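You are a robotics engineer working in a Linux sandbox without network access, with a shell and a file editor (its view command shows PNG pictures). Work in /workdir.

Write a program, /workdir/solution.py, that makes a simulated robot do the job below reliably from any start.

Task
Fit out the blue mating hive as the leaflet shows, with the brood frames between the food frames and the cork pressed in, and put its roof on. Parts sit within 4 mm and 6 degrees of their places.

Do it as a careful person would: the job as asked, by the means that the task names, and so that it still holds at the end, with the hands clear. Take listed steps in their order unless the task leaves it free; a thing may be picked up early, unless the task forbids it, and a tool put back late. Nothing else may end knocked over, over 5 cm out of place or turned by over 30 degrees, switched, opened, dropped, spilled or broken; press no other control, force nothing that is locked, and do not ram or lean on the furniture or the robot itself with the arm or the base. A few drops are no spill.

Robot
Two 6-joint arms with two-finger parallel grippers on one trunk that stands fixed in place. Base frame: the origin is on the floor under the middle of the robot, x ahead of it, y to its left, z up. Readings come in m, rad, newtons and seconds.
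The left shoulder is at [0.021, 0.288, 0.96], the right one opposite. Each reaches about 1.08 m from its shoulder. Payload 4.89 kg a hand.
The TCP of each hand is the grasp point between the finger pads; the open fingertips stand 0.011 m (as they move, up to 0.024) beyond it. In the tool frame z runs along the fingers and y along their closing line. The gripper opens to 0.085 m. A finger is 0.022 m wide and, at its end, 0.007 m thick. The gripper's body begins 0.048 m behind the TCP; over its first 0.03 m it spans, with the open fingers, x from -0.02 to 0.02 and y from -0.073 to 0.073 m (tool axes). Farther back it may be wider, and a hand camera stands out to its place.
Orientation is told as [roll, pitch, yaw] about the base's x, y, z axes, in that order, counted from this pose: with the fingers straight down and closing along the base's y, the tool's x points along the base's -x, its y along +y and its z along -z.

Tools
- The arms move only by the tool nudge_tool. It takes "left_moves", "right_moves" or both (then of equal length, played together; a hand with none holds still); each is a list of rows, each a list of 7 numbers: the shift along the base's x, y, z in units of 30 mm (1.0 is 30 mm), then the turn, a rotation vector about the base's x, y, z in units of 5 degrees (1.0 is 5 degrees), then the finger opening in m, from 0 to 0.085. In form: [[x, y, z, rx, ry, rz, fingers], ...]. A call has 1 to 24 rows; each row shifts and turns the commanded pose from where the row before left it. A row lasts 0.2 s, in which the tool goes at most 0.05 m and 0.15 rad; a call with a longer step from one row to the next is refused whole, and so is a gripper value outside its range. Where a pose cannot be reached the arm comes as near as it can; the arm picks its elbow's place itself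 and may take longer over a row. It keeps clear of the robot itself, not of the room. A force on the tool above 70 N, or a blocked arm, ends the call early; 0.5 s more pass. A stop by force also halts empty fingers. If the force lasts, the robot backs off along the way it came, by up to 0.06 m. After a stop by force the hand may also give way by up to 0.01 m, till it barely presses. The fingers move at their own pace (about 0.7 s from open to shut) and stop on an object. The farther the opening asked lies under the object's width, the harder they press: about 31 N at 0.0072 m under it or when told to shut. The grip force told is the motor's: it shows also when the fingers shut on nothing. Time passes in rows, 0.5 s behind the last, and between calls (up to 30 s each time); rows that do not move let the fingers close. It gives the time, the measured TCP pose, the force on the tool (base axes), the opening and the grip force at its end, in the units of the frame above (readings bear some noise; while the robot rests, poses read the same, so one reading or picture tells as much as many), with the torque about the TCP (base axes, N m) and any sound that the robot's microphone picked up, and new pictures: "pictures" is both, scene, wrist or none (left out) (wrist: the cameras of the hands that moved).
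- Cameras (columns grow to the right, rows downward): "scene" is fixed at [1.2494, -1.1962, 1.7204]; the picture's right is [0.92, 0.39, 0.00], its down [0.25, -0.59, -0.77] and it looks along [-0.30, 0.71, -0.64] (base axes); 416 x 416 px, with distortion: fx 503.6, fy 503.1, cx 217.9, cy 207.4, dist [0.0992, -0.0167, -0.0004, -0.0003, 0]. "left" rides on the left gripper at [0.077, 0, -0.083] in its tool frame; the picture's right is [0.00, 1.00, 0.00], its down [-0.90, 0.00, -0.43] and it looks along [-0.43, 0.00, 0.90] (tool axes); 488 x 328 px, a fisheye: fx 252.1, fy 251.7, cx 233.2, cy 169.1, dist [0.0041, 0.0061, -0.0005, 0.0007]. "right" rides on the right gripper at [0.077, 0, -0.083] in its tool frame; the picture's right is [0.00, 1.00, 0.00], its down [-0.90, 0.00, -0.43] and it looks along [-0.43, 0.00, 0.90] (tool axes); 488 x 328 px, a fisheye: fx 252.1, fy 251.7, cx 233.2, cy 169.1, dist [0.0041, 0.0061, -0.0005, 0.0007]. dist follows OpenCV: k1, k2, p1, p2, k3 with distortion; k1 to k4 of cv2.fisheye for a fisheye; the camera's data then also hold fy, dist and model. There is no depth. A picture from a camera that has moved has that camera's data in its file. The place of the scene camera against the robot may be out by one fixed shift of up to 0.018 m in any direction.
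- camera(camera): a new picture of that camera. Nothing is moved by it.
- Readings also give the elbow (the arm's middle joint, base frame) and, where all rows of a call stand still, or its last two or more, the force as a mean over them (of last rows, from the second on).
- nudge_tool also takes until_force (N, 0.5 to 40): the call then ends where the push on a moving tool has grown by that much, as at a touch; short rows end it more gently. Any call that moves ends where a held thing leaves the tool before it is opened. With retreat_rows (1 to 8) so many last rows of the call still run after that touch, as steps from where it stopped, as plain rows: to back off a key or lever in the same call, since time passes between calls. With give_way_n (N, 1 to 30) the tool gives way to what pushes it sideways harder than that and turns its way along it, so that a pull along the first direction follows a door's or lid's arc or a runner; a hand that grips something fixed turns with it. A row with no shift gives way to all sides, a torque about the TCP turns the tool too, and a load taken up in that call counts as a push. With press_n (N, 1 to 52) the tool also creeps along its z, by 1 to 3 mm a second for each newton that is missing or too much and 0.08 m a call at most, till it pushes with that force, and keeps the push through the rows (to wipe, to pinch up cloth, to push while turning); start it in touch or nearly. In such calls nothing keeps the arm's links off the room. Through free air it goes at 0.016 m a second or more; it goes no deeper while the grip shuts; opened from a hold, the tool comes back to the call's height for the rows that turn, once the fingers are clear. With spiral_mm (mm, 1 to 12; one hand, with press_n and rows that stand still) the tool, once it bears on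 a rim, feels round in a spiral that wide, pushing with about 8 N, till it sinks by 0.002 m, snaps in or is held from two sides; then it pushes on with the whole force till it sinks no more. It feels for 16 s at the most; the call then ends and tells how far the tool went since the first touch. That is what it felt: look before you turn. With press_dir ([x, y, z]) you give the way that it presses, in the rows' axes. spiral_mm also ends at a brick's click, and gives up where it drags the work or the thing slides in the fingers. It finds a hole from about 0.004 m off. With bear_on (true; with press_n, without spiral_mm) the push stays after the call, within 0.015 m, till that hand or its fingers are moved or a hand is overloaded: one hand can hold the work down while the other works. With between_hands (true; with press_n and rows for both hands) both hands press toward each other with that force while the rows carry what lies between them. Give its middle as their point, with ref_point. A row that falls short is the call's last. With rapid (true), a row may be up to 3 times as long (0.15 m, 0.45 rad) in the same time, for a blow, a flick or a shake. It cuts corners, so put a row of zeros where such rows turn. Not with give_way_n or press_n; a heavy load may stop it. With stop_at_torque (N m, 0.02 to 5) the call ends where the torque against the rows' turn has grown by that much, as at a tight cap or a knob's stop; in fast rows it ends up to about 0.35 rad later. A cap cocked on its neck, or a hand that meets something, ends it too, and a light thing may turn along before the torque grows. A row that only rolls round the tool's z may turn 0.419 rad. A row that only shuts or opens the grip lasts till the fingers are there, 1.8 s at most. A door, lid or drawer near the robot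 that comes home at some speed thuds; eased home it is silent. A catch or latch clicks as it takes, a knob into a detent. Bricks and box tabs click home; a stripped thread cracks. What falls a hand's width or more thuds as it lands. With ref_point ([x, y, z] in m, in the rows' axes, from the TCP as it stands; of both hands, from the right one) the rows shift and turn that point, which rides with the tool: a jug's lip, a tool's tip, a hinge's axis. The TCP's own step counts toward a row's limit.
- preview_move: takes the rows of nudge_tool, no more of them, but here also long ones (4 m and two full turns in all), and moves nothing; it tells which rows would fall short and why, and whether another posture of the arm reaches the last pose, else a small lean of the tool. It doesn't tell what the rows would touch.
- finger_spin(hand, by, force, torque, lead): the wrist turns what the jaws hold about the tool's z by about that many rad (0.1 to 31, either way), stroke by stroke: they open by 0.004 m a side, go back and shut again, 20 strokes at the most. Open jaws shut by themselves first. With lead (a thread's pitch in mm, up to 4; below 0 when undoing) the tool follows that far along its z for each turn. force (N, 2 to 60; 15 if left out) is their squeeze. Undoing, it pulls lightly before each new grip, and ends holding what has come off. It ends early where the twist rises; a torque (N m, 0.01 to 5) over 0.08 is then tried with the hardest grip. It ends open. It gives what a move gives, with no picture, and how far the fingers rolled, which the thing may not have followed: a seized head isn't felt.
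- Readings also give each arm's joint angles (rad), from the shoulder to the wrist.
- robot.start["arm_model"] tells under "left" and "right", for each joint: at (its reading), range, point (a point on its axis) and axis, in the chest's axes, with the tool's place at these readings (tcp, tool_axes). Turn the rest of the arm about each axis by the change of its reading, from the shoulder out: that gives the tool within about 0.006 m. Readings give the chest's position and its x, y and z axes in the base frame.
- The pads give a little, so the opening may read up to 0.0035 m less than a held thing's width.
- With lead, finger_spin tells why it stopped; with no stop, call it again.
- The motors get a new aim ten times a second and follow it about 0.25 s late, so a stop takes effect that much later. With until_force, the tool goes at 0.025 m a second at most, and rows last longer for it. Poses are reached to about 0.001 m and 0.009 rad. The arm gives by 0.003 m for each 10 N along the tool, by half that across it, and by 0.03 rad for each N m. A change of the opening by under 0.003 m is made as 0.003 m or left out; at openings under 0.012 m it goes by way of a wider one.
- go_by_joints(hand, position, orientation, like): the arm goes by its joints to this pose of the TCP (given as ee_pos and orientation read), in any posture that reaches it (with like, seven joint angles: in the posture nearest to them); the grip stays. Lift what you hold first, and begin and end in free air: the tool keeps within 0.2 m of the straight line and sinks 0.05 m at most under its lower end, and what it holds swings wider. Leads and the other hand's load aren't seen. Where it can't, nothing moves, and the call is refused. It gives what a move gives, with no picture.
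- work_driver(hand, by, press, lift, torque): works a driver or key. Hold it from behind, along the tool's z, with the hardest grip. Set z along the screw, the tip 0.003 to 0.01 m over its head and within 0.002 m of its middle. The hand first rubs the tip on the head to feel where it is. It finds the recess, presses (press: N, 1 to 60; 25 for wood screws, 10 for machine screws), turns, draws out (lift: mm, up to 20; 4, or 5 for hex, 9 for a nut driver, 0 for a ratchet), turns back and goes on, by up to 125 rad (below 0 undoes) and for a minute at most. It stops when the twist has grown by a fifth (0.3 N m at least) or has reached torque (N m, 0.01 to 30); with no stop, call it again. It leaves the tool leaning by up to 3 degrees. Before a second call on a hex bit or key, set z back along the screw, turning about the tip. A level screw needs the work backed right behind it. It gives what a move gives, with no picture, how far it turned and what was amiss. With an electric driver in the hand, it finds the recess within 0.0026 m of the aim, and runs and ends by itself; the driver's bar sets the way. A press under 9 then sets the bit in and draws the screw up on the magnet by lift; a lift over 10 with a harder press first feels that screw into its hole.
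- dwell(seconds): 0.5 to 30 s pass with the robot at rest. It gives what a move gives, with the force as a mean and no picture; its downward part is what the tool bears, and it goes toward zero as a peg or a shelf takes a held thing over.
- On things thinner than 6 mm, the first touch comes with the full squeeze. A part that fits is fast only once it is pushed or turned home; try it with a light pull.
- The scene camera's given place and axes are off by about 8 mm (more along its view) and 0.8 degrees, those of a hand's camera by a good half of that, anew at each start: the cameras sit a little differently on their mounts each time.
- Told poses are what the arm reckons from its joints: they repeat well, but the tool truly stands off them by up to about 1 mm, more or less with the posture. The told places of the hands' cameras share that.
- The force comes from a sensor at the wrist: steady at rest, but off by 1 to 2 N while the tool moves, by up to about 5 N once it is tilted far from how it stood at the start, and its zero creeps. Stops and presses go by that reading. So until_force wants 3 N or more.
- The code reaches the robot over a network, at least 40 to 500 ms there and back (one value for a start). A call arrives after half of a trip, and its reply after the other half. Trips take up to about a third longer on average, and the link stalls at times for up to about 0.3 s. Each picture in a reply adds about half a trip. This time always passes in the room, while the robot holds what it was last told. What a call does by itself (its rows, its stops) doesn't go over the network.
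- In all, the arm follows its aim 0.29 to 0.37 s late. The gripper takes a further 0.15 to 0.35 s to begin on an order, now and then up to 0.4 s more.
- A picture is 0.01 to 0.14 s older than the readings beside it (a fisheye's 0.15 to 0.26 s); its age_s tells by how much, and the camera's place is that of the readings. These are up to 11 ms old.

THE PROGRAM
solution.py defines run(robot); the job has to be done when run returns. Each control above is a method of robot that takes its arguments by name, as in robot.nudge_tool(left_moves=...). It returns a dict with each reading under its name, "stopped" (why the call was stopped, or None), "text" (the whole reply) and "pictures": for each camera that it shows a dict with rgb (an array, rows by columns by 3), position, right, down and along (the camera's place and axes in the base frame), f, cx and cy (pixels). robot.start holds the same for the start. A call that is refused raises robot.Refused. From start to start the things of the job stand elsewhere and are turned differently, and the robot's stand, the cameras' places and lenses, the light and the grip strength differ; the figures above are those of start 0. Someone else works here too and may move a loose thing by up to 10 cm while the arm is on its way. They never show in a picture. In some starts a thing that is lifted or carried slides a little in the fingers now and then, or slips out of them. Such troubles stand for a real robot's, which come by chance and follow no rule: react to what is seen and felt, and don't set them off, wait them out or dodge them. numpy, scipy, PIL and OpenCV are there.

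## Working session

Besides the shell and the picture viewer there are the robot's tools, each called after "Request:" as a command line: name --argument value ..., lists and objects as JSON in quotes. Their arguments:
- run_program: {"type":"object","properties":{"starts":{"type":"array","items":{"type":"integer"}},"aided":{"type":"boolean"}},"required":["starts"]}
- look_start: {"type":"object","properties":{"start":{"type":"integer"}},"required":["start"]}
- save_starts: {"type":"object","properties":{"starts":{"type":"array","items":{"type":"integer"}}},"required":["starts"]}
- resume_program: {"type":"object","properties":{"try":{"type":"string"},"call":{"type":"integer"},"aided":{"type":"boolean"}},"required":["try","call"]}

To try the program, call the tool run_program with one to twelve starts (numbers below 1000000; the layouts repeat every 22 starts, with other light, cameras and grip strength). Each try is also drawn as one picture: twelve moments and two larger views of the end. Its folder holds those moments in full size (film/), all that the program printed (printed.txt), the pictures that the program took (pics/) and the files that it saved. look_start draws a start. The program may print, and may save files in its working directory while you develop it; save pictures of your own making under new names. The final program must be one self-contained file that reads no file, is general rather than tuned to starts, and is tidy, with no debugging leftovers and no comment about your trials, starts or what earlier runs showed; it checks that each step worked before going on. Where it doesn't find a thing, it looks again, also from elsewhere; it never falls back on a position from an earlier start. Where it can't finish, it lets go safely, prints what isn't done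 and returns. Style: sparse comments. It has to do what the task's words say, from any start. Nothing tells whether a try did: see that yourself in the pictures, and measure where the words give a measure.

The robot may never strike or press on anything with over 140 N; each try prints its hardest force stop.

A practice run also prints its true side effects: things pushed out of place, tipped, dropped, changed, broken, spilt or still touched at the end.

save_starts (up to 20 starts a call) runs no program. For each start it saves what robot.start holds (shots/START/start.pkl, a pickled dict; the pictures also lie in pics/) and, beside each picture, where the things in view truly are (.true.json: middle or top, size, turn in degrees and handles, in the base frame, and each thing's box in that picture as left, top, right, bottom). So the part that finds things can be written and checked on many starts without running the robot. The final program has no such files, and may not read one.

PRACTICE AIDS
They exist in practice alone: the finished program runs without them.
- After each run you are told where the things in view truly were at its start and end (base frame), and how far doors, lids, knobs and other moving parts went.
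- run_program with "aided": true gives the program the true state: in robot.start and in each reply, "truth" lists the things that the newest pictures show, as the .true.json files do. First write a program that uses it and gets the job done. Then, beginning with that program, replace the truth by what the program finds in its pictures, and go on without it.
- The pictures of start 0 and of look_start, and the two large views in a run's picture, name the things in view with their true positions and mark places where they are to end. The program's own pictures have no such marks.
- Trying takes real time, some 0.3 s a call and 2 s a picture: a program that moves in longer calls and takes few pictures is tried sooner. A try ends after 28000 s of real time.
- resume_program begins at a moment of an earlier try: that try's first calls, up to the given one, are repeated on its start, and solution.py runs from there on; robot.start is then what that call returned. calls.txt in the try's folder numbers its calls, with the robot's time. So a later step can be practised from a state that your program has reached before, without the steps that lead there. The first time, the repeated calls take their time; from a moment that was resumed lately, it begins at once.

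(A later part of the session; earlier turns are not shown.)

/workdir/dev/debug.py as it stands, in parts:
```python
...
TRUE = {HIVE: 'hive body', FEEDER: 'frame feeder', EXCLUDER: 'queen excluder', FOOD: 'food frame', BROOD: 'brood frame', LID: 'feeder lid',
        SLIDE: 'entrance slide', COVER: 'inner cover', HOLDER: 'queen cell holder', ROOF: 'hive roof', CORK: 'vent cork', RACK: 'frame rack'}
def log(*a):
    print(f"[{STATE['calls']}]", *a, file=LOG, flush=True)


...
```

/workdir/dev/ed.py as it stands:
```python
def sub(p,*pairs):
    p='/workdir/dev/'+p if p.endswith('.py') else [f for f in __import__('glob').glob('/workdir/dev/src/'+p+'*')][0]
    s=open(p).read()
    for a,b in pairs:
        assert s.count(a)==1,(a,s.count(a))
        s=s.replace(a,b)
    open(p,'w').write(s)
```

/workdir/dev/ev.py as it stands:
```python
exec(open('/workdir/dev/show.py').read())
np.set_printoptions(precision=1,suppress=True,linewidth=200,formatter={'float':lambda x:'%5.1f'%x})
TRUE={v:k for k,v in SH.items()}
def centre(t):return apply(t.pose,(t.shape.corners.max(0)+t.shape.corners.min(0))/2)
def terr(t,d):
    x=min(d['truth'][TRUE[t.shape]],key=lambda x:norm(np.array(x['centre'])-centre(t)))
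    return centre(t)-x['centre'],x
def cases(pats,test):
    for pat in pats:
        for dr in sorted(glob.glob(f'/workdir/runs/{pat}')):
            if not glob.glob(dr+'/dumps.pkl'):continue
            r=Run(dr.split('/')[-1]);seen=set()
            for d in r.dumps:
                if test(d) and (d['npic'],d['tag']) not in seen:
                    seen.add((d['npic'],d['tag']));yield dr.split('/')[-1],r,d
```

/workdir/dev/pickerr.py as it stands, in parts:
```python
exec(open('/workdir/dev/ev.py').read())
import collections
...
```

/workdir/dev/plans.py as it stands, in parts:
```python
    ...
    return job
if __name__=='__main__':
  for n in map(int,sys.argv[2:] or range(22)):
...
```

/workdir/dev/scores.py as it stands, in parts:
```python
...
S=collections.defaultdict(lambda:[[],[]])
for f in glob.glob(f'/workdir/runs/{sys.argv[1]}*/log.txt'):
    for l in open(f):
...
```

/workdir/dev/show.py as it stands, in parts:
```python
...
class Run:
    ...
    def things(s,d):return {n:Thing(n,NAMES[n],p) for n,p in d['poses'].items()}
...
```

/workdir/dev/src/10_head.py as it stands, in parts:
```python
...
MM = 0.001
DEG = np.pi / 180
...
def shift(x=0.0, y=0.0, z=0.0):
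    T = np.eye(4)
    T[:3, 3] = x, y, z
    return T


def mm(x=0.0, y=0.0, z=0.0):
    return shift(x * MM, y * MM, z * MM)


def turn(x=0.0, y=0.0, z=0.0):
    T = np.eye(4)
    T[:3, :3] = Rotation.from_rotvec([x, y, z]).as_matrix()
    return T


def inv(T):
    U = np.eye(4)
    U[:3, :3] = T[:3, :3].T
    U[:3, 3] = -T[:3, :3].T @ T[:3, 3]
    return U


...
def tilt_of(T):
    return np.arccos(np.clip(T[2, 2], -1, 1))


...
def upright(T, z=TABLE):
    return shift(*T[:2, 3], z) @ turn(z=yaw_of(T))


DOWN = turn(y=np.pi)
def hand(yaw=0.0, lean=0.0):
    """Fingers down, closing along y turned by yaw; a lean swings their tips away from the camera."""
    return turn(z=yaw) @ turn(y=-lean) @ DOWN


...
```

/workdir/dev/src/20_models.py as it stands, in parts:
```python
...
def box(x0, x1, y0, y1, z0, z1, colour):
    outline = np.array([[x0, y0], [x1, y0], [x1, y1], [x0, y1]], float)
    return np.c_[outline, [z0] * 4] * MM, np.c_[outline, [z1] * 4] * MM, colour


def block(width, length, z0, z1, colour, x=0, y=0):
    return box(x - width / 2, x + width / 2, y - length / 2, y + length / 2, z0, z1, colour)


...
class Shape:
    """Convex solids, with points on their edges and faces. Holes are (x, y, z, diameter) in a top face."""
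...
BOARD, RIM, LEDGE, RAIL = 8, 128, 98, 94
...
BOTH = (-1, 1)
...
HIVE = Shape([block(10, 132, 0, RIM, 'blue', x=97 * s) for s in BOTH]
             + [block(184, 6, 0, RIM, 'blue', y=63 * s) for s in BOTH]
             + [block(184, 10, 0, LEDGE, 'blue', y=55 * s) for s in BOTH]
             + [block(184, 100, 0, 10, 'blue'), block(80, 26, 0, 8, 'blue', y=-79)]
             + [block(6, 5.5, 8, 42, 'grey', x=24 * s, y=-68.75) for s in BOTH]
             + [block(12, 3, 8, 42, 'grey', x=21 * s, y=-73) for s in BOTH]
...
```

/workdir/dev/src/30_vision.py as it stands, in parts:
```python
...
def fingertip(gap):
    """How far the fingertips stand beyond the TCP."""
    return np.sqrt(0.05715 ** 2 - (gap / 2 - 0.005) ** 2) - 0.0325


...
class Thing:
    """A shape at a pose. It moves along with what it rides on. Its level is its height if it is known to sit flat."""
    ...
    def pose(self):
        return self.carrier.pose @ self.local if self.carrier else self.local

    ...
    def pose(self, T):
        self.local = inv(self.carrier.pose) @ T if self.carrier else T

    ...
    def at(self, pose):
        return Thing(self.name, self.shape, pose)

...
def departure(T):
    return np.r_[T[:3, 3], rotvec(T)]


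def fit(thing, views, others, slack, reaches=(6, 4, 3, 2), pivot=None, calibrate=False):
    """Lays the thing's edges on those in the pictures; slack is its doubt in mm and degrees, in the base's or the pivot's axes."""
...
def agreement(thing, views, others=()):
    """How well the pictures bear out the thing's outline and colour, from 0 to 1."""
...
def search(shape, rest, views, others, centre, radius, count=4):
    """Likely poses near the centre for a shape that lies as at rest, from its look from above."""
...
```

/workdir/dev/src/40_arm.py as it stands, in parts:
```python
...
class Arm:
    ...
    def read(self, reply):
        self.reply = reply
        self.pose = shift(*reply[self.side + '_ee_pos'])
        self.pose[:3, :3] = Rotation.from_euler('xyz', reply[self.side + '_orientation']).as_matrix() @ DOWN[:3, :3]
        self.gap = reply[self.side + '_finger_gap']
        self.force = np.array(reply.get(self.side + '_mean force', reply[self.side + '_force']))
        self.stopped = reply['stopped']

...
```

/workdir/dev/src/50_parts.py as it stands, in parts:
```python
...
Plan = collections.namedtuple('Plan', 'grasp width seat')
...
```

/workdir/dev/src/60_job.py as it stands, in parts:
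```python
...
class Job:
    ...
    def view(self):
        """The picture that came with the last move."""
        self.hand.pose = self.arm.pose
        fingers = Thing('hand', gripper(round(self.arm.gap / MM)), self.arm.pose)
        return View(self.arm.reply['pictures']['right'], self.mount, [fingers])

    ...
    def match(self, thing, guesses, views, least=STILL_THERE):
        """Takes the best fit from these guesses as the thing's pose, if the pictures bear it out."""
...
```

View /workdir/view/m.png

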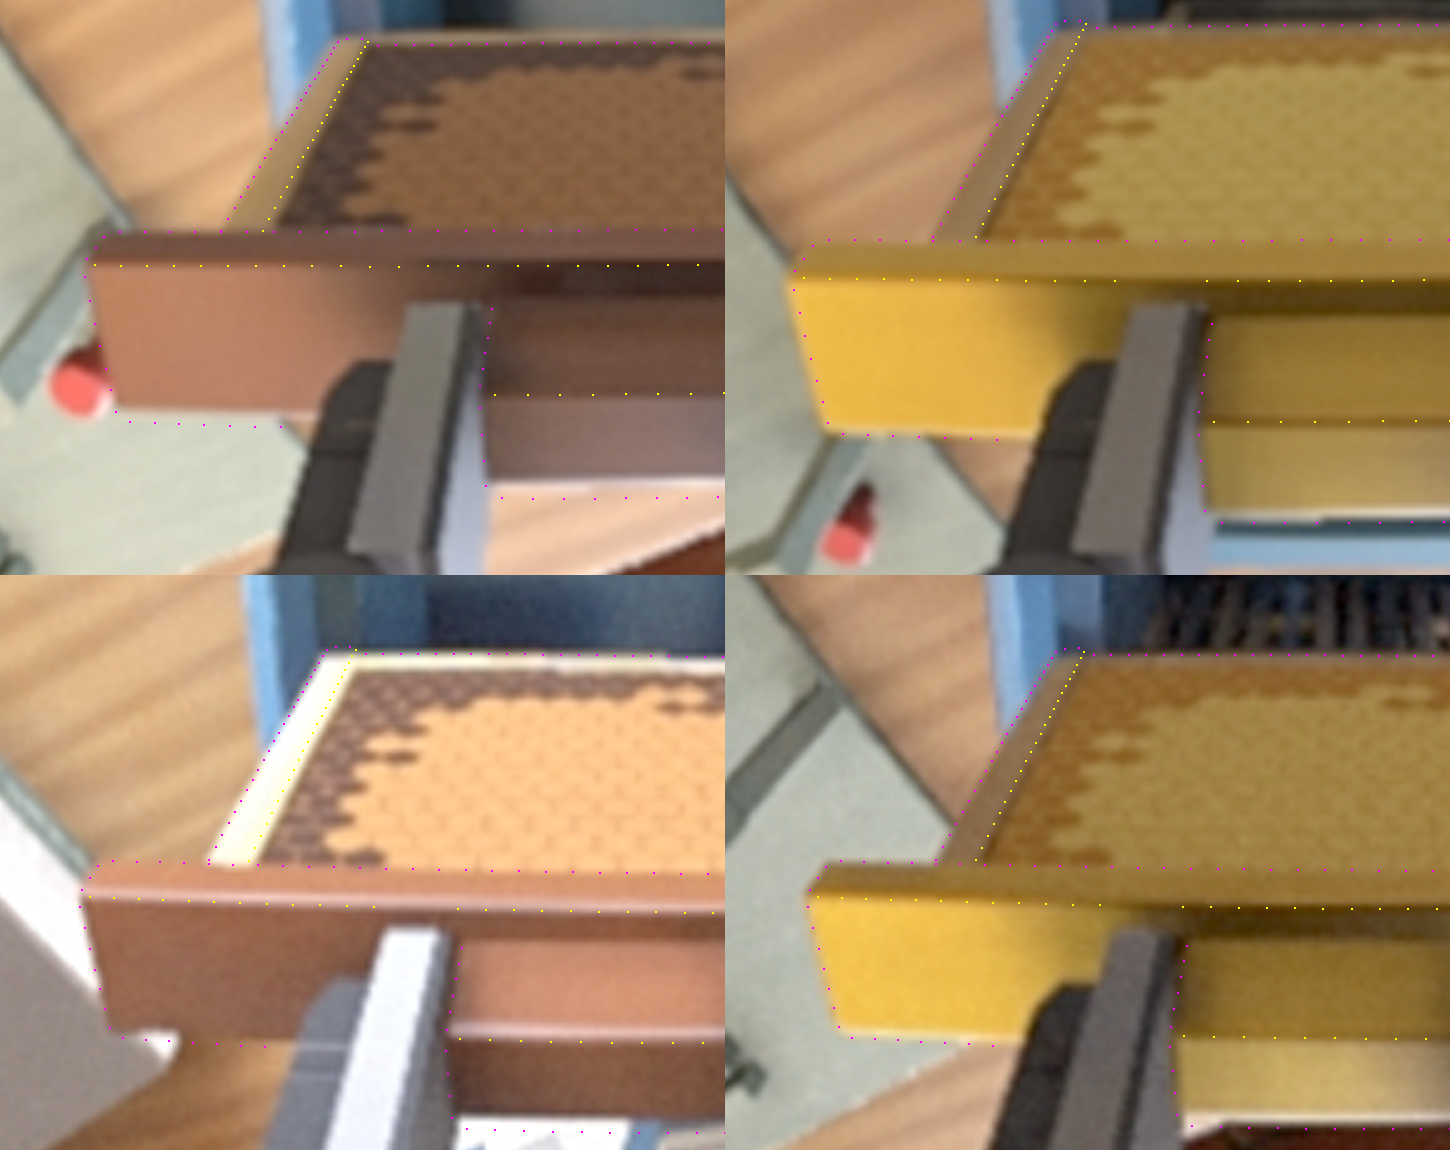

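```bash
cd /workdir; cat > /tmp/e.py <<'EOF'
import sys;sys.path.insert(0,'/workdir/dev')
from ed import sub
sub('20',("""block(13.5, 84, -75, 0, 'comb')]
                 + [block(16, 5, -75, 0, 'comb', y=44.3 * s) for s in BOTH])""","""block(13.5, 84, -70, 0, 'comb'),
                  block(16, 84, -75, -70, 'comb')] + [block(16, 5, -75, 0, 'comb', y=44.3 * s) for s in BOTH])"""))
EOF
python3 /tmp/e.py; (python3 dev/dims.py '020*,018*' BROOD,LID,EXCLUDER,CORK > /tmp/a.txt & python3 dev/dims.py '020*,018*' FOOD,FEEDER,HOLDER,HIVE > /tmp/b.txt; wait); cat /tmp/a.txt /tmp/b.txt
```

```text
brood frame 152 pics: x6.0+>5.8(0.0) x8.0+>8.3(0.1) x10.1+>9.9(0.0) y14.7+>14.6(0.1) y41.8->40.5(0.1) y46.8+>46.8(0.1) y58.8+>59.0(0.1) z-75.0->-72.5(0.6) z-70.0+>-67.5(0.6) z0.0->-0.3(0.3) z8.0+>7.5(0.3) z25.0+>24.4(0.3)
feeder lid 151 pics: x6.0+>5.9(0.1) x19.0+>19.0(0.1) y13.0+>12.8(0.1) y46.0+>46.3(0.1) z0.0->-0.3(0.3) z3.0+>3.6(0.3) z18.0+>17.9(0.3)
queen excluder 151 pics: x2.2+>2.2(0.2) x4.2+>4.2(0.0) y15.0+>15.0(0.1) y47.5+>47.4(0.2) y59.0+>59.1(0.2) z-80.0->-80.3(0.7) z0.0->0.2(0.3) z8.0+>8.0(0.3) z25.0+>24.9(0.3)
vent cork 63 pics: r11+>11.5(0.5) r15+>14.9(0.0) z-8.0->-6.6(1.0) z0.0->-0.5(0.5) z11.0+>10.9(0.4)
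food frame 151 pics: x6.0+>5.8(0.0) x8.0+>7.9(0.2) x10.1+>10.1(0.0) y14.7+>14.7(0.1) y41.8->40.7(0.2) y46.8+>46.7(0.2) y58.8+>59.0(0.2) z-75.0->-73.2(0.8) z-70.0+>-72.9(0.8) z0.0->0.6(0.4) z8.0+>8.0(0.3) z25.0+>24.9(0.3)
frame feeder 142 pics: x10.0+>9.9(0.1) x16.0->15.8(0.1) x19.0+>19.0(0.1) y43.0->43.1(0.1) y46.0+>46.2(0.1) y59.0+>59.0(0.2) z-60.0->-60.4(0.7) z0.0->-1.1(0.6) z8.0+>8.1(0.3)
queen cell holder 62 pics: r3+>2.5(0.7) r4+>3.7(0.2) r5+>4.8(0.2) r6+>6.0(0.1) r10+>9.9(0.0) z0.0->-0.3(0.5) z11.0+>10.8(0.4)
hive body 151 pics: x1.5->1.7(0.2) x9.7+>9.3(0.2) x15.0->15.0(0.2) x21.0->21.2(0.6) x21.2->21.6(0.1) x27.0+>27.2(0.2) x29.5+>29.0(0.1) x32.5->32.2(0.2) x37.0+>36.9(0.2) x40.0+>40.2(0.2) x48.5->48.0(0.2) x52.0->52.7(0.2) x58.0+>57.8(0.2) x60.5+>59.7(0.2) x80.0->79.8(0.3) x82.6->82.4(0.2) x92.0->91.3(0.1) x102.0+>101.7(0.1) y-92.0->-92.1(0.3) y-74.5->-74.0(0.3) y-71.5+>-71.2(0.4) y-66.0->-65.8(0.3) y-60.0+>-59.6(0.3) y-50.0+>-49.8(0.3) y50.0->49.7(0.3) y60.0->60.4(0.3) y66.0+>65.5(0.3) z0.0->-0.1(0.5) z8.0+>7.9(0.7) z42.0+>42.6(0.7) z98.0+>98.8(0.3) z105.0+>105.8(0.2) z128.0+>128.5(0.2)
```

```bash
cd /workdir; cat > /tmp/e.py <<'EOF'
import sys;sys.path.insert(0,'/workdir/dev')
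from ed import sub
sub('20',("""    return Shape([block(20.2, 117.6, 0, 8, colour), block(12, 29.4, 8, 25, colour), block(13.5, 84, -70, 0, 'comb'),
                  block(16, 84, -75, -70, 'comb')] + [block(16, 5, -75, 0, 'comb', y=44.3 * s) for s in BOTH])""",
"""    return Shape([block(20, 118, 0, 8, colour), block(11.6, 29.4, 8, 25, colour), block(13.5, 82, -68, 0, 'comb'),
                  block(16, 82, -74, -68, 'comb')] + [block(16, 6, -74, 0, 'comb', y=43.7 * s) for s in BOTH])"""))
EOF
python3 /tmp/e.py; cat > dev/t9.py <<'EOF'
exec(open('/workdir/dev/ev.py').read())
import re,collections,time
def holds(pats,first=2):
    for pat in pats:
        for dr in sorted(glob.glob(f'/workdir/runs/{pat}')):
            r=Run(dr.split('/')[-1]);plans=[]
            for l in open(dr+'/log.txt'):
                if m:=re.match(r'\[(\d+)\]   plan (.*) w (\d+) grasp yaw (\S+) lean (\d+) tip \[(.*?)\]',l):plans.append((int(m[1]),m[2],int(m[3])*MM,float(m[4]),int(m[5]),[float(x) for x in m[6].split()]))
            n=collections.Counter()
            for d in r.dumps:
                if d['tag'].startswith('hold'):
                    p=[p for p in plans if p[0]<d['call']][-1];n[p[0]]+=1
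                    if n[p[0]]>first:continue
                    if 'grasp' in d:g=d['grasp']
                    elif p[4]==0:g=mm(*p[5])@hand(p[3]*DEG)@shift(z=-fingertip(p[2]))
                    else:continue
                    yield dr.split('/')[-1],r,d,Plan(g,p[2],None),n[p[0]]
def variant(part,view,others,plan,tool,slack,starts,pen):
    pivot=plan.grasp@shift(z=fingertip(plan.width)-.005);pads=tool@inv(plan.grasp)@pivot;best=None
    for x,z,s in starts:
        f=fit(part.at(pads@mm(x,0,z)@turn(y=s*DEG)@inv(pivot)),[view],others,slack,pivot=pivot)
        e=departure(inv(pads)@f.pose@pivot)/np.repeat([MM,DEG],3)
        a=agreement(f,[view],others)*(1-pen*min(1,(e[0]/4)**2+(e[2]/3)**2+(e[4]/4)**2))*np.exp(-(e[1]/4)**2-(e[3]/6)**2)
        if best is None or a>best[0]:best=a,f,e
    return best
G=list(itertools.product((-2.5,0,2.5),(0,),(0,)))+[(0,4,0),(0,8,0),(0,-3,0),(0,0,5),(0,0,-5)]
V={'loose1':((1.5,1,1.2,1,.8,.7),[(0,0,0)],0),'tight1':((.6,.3,.4,.2,.2,.25),[(0,0,0)],0),'loose8':((1.5,1,1.2,1,.8,.7),G,.15),'tight8':((.6,.3,.4,.2,.2,.25),G,.15),'mid8':((1.5,.4,.6,.2,.4,.4),G,.15)}
if __name__=='__main__':
  for key in sys.argv[1].split(','):
    E=collections.defaultdict(list)
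    for name,r,d,plan,k in holds(['018*','020*']):
        if key not in d['held'] or key=='feeder' and 'lid' in d['held'] or k!=2:continue
        T=r.things(d);v=r.view(d);t=T[d['held']];O=[o for o in T.values() if o is not t];eh,_=terr(T['hive'],d)
        for vn,(slack,starts,pen) in V.items():
            a,f,e=variant(t,v,O,plan,d['tool'],slack,starts,pen);er,x=terr(f,d)
            E[vn].append([*(er-eh)*1000@(d['tool']@DOWN)[:3,:3],tilt_of(f.pose)/DEG-x['tilt'],a])
    for vn,e in E.items():e=np.array(e);print(key,vn,len(e),'mean',e.mean(0),'sd',e.std(0)[:4],'max',abs(e).max(0)[:4],flush=True)
EOF
(python3 dev/t9.py brood,lid,excl,cork,slide > /tmp/a.txt & python3 dev/t9.py food,feeder,holder,cover > /tmp/b.txt; wait); cat /tmp/a.txt /tmp/b.txt | tr -s ' '
```

```text
brood loose1 23 mean [ 1.2 -0.0 0.4 -1.1 0.5] sd [ 2.3 0.6 0.8 3.2] max [ 11.2 1.3 2.3 16.2]
brood tight1 23 mean [ 1.1 -0.0 1.0 -1.0 0.5] sd [ 2.6 0.6 1.9 3.1] max [ 11.6 1.4 5.6 15.4]
brood loose8 23 mean [ 1.2 -0.0 0.4 -1.0 0.5] sd [ 2.3 0.5 0.7 3.3] max [ 11.2 1.2 1.9 16.2]
brood tight8 23 mean [ 1.1 0.0 0.5 -1.0 0.5] sd [ 2.4 0.5 1.1 3.1] max [ 11.6 1.2 2.7 15.4]
brood mid8 23 mean [ 1.2 0.0 0.4 -1.0 0.5] sd [ 2.5 0.5 1.2 3.1] max [ 11.8 1.2 2.8 15.4]
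lid loose1 25 mean [ -0.4 -0.2 1.3 -0.3 0.6] sd [ 0.9 0.7 1.6 0.7] max [ 2.0 1.5 8.4 1.8]
lid tight1 25 mean [ 0.0 -0.3 0.8 -0.2 0.5] sd [ 1.3 0.9 1.9 0.8] max [ 3.1 2.2 9.1 2.0]
lid loose8 25 mean [ -0.3 -0.2 0.9 -0.4 0.6] sd [ 0.8 0.6 0.8 0.7] max [ 2.0 1.5 2.6 1.8]
lid tight8 25 mean [ -0.1 -0.3 0.7 -0.2 0.5] sd [ 0.9 0.9 1.0 0.8] max [ 2.0 2.2 3.1 2.0]
lid mid8 25 mean [ -0.3 -0.3 0.8 -0.0 0.5] sd [ 0.9 0.8 0.9 1.3] max [ 2.2 2.0 2.7 5.0]
excl loose1 13 mean [ 0.6 0.2 0.1 0.3 0.6] sd [ 1.1 0.5 0.4 0.5] max [ 2.8 1.2 0.8 1.0]
excl tight1 13 mean [ 0.4 0.2 0.5 0.2 0.5] sd [ 1.3 0.5 0.9 0.3] max [ 2.9 0.9 2.7 0.6]
excl loose8 13 mean [ 0.5 0.2 0.1 0.3 0.5] sd [ 1.2 0.5 0.4 0.4] max [ 2.7 1.2 0.8 1.0]
excl tight8 13 mean [ 0.4 0.2 0.5 0.3 0.5] sd [ 1.2 0.5 0.8 0.3] max [ 2.5 0.9 2.7 0.6]
excl mid8 13 mean [ 0.5 0.2 0.3 0.2 0.5] sd [ 1.2 0.5 0.6 0.4] max [ 2.7 0.9 1.5 0.8]
cork loose1 9 mean [ 0.3 0.3 -0.5 -0.5 0.4] sd [ 0.8 1.3 0.6 0.6] max [ 1.9 2.7 1.6 1.0]
cork tight1 9 mean [ 0.3 0.0 -0.5 -0.4 0.3] sd [ 1.1 1.4 0.7 0.5] max [ 2.2 3.0 1.5 0.9]
cork loose8 9 mean [ 0.4 0.3 -0.6 -0.5 0.4] sd [ 0.9 1.3 0.7 0.6] max [ 2.3 2.7 1.5 1.0]
cork tight8 9 mean [ 0.2 0.1 -0.4 -0.4 0.4] sd [ 0.9 1.4 0.6 0.5] max [ 2.2 3.0 1.5 0.9]
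cork mid8 9 mean [ 0.2 0.1 -0.4 -0.4 0.4] sd [ 0.8 1.3 0.6 0.6] max [ 2.0 2.9 1.2 0.9]
slide loose1 12 mean [ -0.5 -0.4 0.6 -0.2 0.7] sd [ 0.4 0.6 0.6 0.5] max [ 1.3 1.2 1.6 0.9]
slide tight1 12 mean [ -0.1 -0.7 0.5 0.0 0.6] sd [ 0.8 1.0 0.7 0.4] max [ 1.8 2.2 1.6 0.7]
slide loose8 12 mean [ -0.5 -0.4 0.6 -0.2 0.7] sd [ 0.5 0.6 0.6 0.5] max [ 1.3 1.2 1.6 0.9]
slide tight8 12 mean [ -0.4 -0.7 0.6 0.0 0.6] sd [ 0.5 1.0 0.5 0.4] max [ 1.1 2.2 1.6 0.6]
slide mid8 12 mean [ -0.4 -0.6 0.6 -0.1 0.6] sd [ 0.5 0.8 0.5 0.4] max [ 1.2 2.0 1.5 0.7]
food loose1 21 mean [ 0.4 0.3 1.4 -0.5 0.5] sd [ 0.8 0.6 2.5 0.4] max [ 2.3 1.7 9.5 1.6]
food tight1 21 mean [ 0.8 0.4 1.0 0.0 0.5] sd [ 0.9 0.8 2.9 0.4] max [ 2.4 2.0 10.4 0.9]
food loose8 21 mean [ 0.3 0.3 0.6 -0.5 0.5] sd [ 0.8 0.6 0.7 0.4] max [ 2.4 1.7 1.9 1.6]
food tight8 21 mean [ 0.6 0.4 0.4 0.0 0.5] sd [ 0.8 0.8 0.9 0.4] max [ 2.1 2.0 2.4 0.9]
food mid8 21 mean [ 0.6 0.4 0.5 -0.1 0.5] sd [ 0.8 0.8 0.9 0.4] max [ 2.2 1.9 2.2 1.0]
feeder loose1 15 mean [ -0.7 -0.3 -0.0 -0.3 0.5] sd [ 1.6 0.5 0.8 0.4] max [ 3.8 1.4 2.1 0.7]
feeder tight1 15 mean [ -0.3 -0.2 -0.1 -0.1 0.5] sd [ 1.7 0.5 1.1 0.4] max [ 3.3 1.3 2.9 0.7]
feeder loose8 15 mean [ 0.1 -0.3 -0.0 -0.3 0.5] sd [ 0.7 0.5 0.9 0.4] max [ 1.7 1.4 2.1 0.8]
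feeder tight8 15 mean [ 0.2 -0.1 0.3 -0.2 0.5] sd [ 0.7 0.4 0.9 0.4] max [ 2.0 1.0 2.9 0.7]
feeder mid8 15 mean [ 0.2 -0.2 0.3 -0.2 0.5] sd [ 0.7 0.4 0.8 0.4] max [ 1.8 1.1 2.5 0.8]
holder loose1 7 mean [ 1.1 0.2 -0.5 -0.7 0.5] sd [ 1.7 1.0 1.7 0.9] max [ 4.8 2.0 3.6 2.7]
holder tight1 7 mean [ 1.3 -0.1 -0.2 -0.6 0.4] sd [ 1.5 0.8 2.5 1.0] max [ 4.4 1.4 5.5 2.7]
holder loose8 7 mean [ 1.0 0.2 -0.4 -0.6 0.5] sd [ 1.2 1.0 1.2 0.9] max [ 3.5 2.0 1.8 2.4]
holder tight8 7 mean [ 1.1 -0.0 -0.4 -0.6 0.4] sd [ 1.6 0.9 1.5 1.0] max [ 4.0 1.7 2.5 2.7]
holder mid8 7 mean [ 1.1 0.1 -0.5 -0.6 0.5] sd [ 1.5 1.0 1.4 1.0] max [ 3.9 1.9 2.4 2.7]
cover loose1 6 mean [ 1.1 -0.2 0.7 0.4 0.5] sd [ 0.7 0.9 2.3 1.0] max [ 2.3 1.8 5.6 2.3]
cover tight1 6 mean [ 1.1 -0.4 1.0 0.2 0.5] sd [ 0.6 0.9 3.1 0.4] max [ 2.1 1.9 7.9 0.5]
cover loose8 6 mean [ 0.9 -0.4 -0.2 0.1 0.5] sd [ 0.9 0.9 0.5 0.5] max [ 2.3 1.8 1.3 0.7]
cover tight8 6 mean [ 1.0 -0.5 -0.3 0.2 0.5] sd [ 0.9 0.8 0.5 0.4] max [ 2.3 1.9 1.2 0.6]
cover mid8 6 mean [ 1.0 -0.5 -0.3 0.2 0.5] sd [ 0.9 0.8 0.5 0.4] max [ 2.3 1.8 1.4 0.6]
```

```bash
cd /workdir; cat > dev/bias.py <<'EOF'
import glob,re,sys,numpy as np,collections
S=collections.defaultdict(list)
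for pat in sys.argv[1:]:
  for f in sorted(glob.glob(f'/workdir/runs/{pat}*/log.txt')):
    ep=[]
    for l in open(f):
        if m:=re.search(r'plan (.*) w (\d+) grasp yaw (\S+) lean (\d+) .* seat yaw (\S+)',l):
            name,yaw=m[1],np.radians(float(m[3])+float(m[5]));ep=[]
        elif m:=re.search(r'lower stopped (\w+) part-seat \[(.*?)\]',l):ep.append([float(x) for x in m[2].split()])
        elif '] SEATED' in l and ep:
            e=np.array(ep);c,s=np.cos(yaw),np.sin(yaw)
            S[name].append((len(e),*e[-1,:2],c*e[-1,0]+s*e[-1,1],-s*e[-1,0]+c*e[-1,1]));ep=[]
for k,v in S.items():
    v=np.array(v);r=v[v[:,0]>1]
    print(f'{k:20s} n={len(v)} first {np.mean(v[:,0]==1):.2f} max {v[:,0].max():.0f} | retries: hive x',np.sort(r[:,1]).round(1).tolist(),'away',np.sort(r[:,3]).round(1).tolist())
EOF
python3 dev/bias.py 016 018 020
```

```text
entrance slide       n=19 first 1.00 max 1 | retries: hive x [] away []
feeder               n=19 first 0.68 max 3 | retries: hive x [-1.4, -1.3, -1.3, -1.2, -1.1, -0.9] away [-0.6, -0.5, -0.4, 0.1, 0.3, 0.5]
feeder lid           n=16 first 0.88 max 10 | retries: hive x [0.4, 0.7] away [-0.7, -0.4]
queen excluder       n=16 first 0.75 max 3 | retries: hive x [-1.4, -1.1, -0.9, -0.8] away [0.8, 0.9, 1.1, 1.4]
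first brood frame    n=14 first 0.43 max 4 | retries: hive x [-0.8, -0.1, 0.4, 0.9, 1.2, 1.2, 1.3, 1.5] away [0.1, 0.4, 0.8, 0.9, 1.2, 1.2, 1.3, 1.5]
second brood frame   n=14 first 0.29 max 5 | retries: hive x [-0.6, -0.2, 0.5, 0.5, 0.7, 0.7, 0.7, 0.9, 1.0, 1.4] away [-0.6, -0.2, 0.5, 0.5, 0.7, 0.7, 0.7, 0.9, 1.0, 1.4]
first food frame     n=13 first 0.85 max 5 | retries: hive x [-0.5, 0.7] away [-0.7, 0.5]
second food frame    n=13 first 0.31 max 4 | retries: hive x [-0.1, 0.8, 1.0, 1.0, 1.1, 1.1, 1.1, 1.2, 1.6] away [-0.1, 0.8, 1.0, 1.0, 1.1, 1.1, 1.1, 1.2, 1.6]
inner cover          n=12 first 0.92 max 3 | retries: hive x [-1.3] away [1.3]
queen cell holder    n=11 first 0.82 max 8 | retries: hive x [1.8, 2.7] away [1.8, 2.5]
roof                 n=6 first 1.00 max 1 | retries: hive x [] away []
cork                 n=9 first 0.89 max 3 | retries: hive x [-0.8] away [-0.6]
```

```bash
cd /workdir; cat > /tmp/t.py <<'EOF'
__name__='x'
exec(open('/workdir/dev/t9.py').read())
def hive_shape(xi,xo,yi,yo,led,top,sp):
    return Shape([box(*sorted((xi*s,xo*s)),-yo,yo,0,RIM,'blue') for s in BOTH]+[box(-xi,xi,*sorted((yi*s,yo*s)),0,RIM,'blue') for s in BOTH]
     +[box(-xi,xi,*sorted((50*s,yi*s)),0,led,'blue') for s in BOTH]+[block(2*xi,100,0,10,'blue'),block(80,26,0,8,'blue',y=-79)]
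     +[block(6,5.5,8,42,'grey',x=24*s,y=-68.75) for s in BOTH]+[block(12,3,8,42,'grey',x=21*s,y=-73) for s in BOTH]
     +[box(x0,x1,*sorted((50*s,yi*s)),led,top,'grey') for s in BOTH for x0,x1 in sp],pitch=4)
H2=hive_shape(91.4,101.6,60.2,65.6,98.4,105.3,((-91.4,-80),(-58,-48),(-37,-32.3),(-9.3,-1.7),(21.6,29.2),(52.6,60),(82.6,91.4)))
TRUE[H2]='hive body'
E=collections.defaultdict(list)
for name,r,d,plan,k in holds(['016*','018*','020*']):
    if not any(w in d['held'] for w in('frame','excl')) or k!=2:continue
    T=r.things(d);v=r.view(d);t=T[d['held']];O=[o for o in T.values() if o is not t];R=(d['tool']@DOWN)[:3,:3]
    d0=r.dumps[0];e0=terr(r.things(d0)['hive'],d0)[0]
    a,f,e=variant(t,v,O,plan,d['tool'],*V['loose8']);er,x=terr(f,d)
    if x['tilt']>3:continue
    h=T['hive'];O=[o for o in T.values() if o is not h]
    hs=[fit(Thing('hive',S,upright(h.pose)),[v],O,(8,8,1,.15,.15,6)) for S in(HIVE,H2)]
    E[d['held']].append(np.r_[(er-e0)*1000@R,e[4],(terr(hs[0],d)[0]-e0)*1000@R,(terr(hs[1],d)[0]-e0)*1000@R])
for k,e in E.items():print(f'{k:20s}',len(e),np.mean(e,0),np.std(e,0)[[0,4,7]])
EOF
python3 /tmp/t.py
```

```text
queen excluder       16 [  0.1   0.1   0.0   0.4   0.0  -0.1  -0.0  -0.1   0.1   0.4] [  0.6   0.6   0.5]
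first brood frame    15 [  1.0  -0.2   0.2   0.5   0.0  -0.1  -0.0  -0.3  -0.1   0.4] [  0.8   0.4   0.5]
first food frame     13 [ -0.1   0.1   0.7   0.4   0.1   0.2  -0.1  -0.1   0.4   0.3] [  0.6   0.6   0.6]
second brood frame   12 [  0.6  -0.4   0.2   0.1  -0.2  -0.2  -0.0   0.4  -0.4   0.2] [  0.6   0.7   0.7]
second food frame    11 [  0.4  -0.2   0.2   0.7  -0.5  -0.4  -0.0   0.1  -0.6   0.4] [  0.8   0.6   0.5]
```

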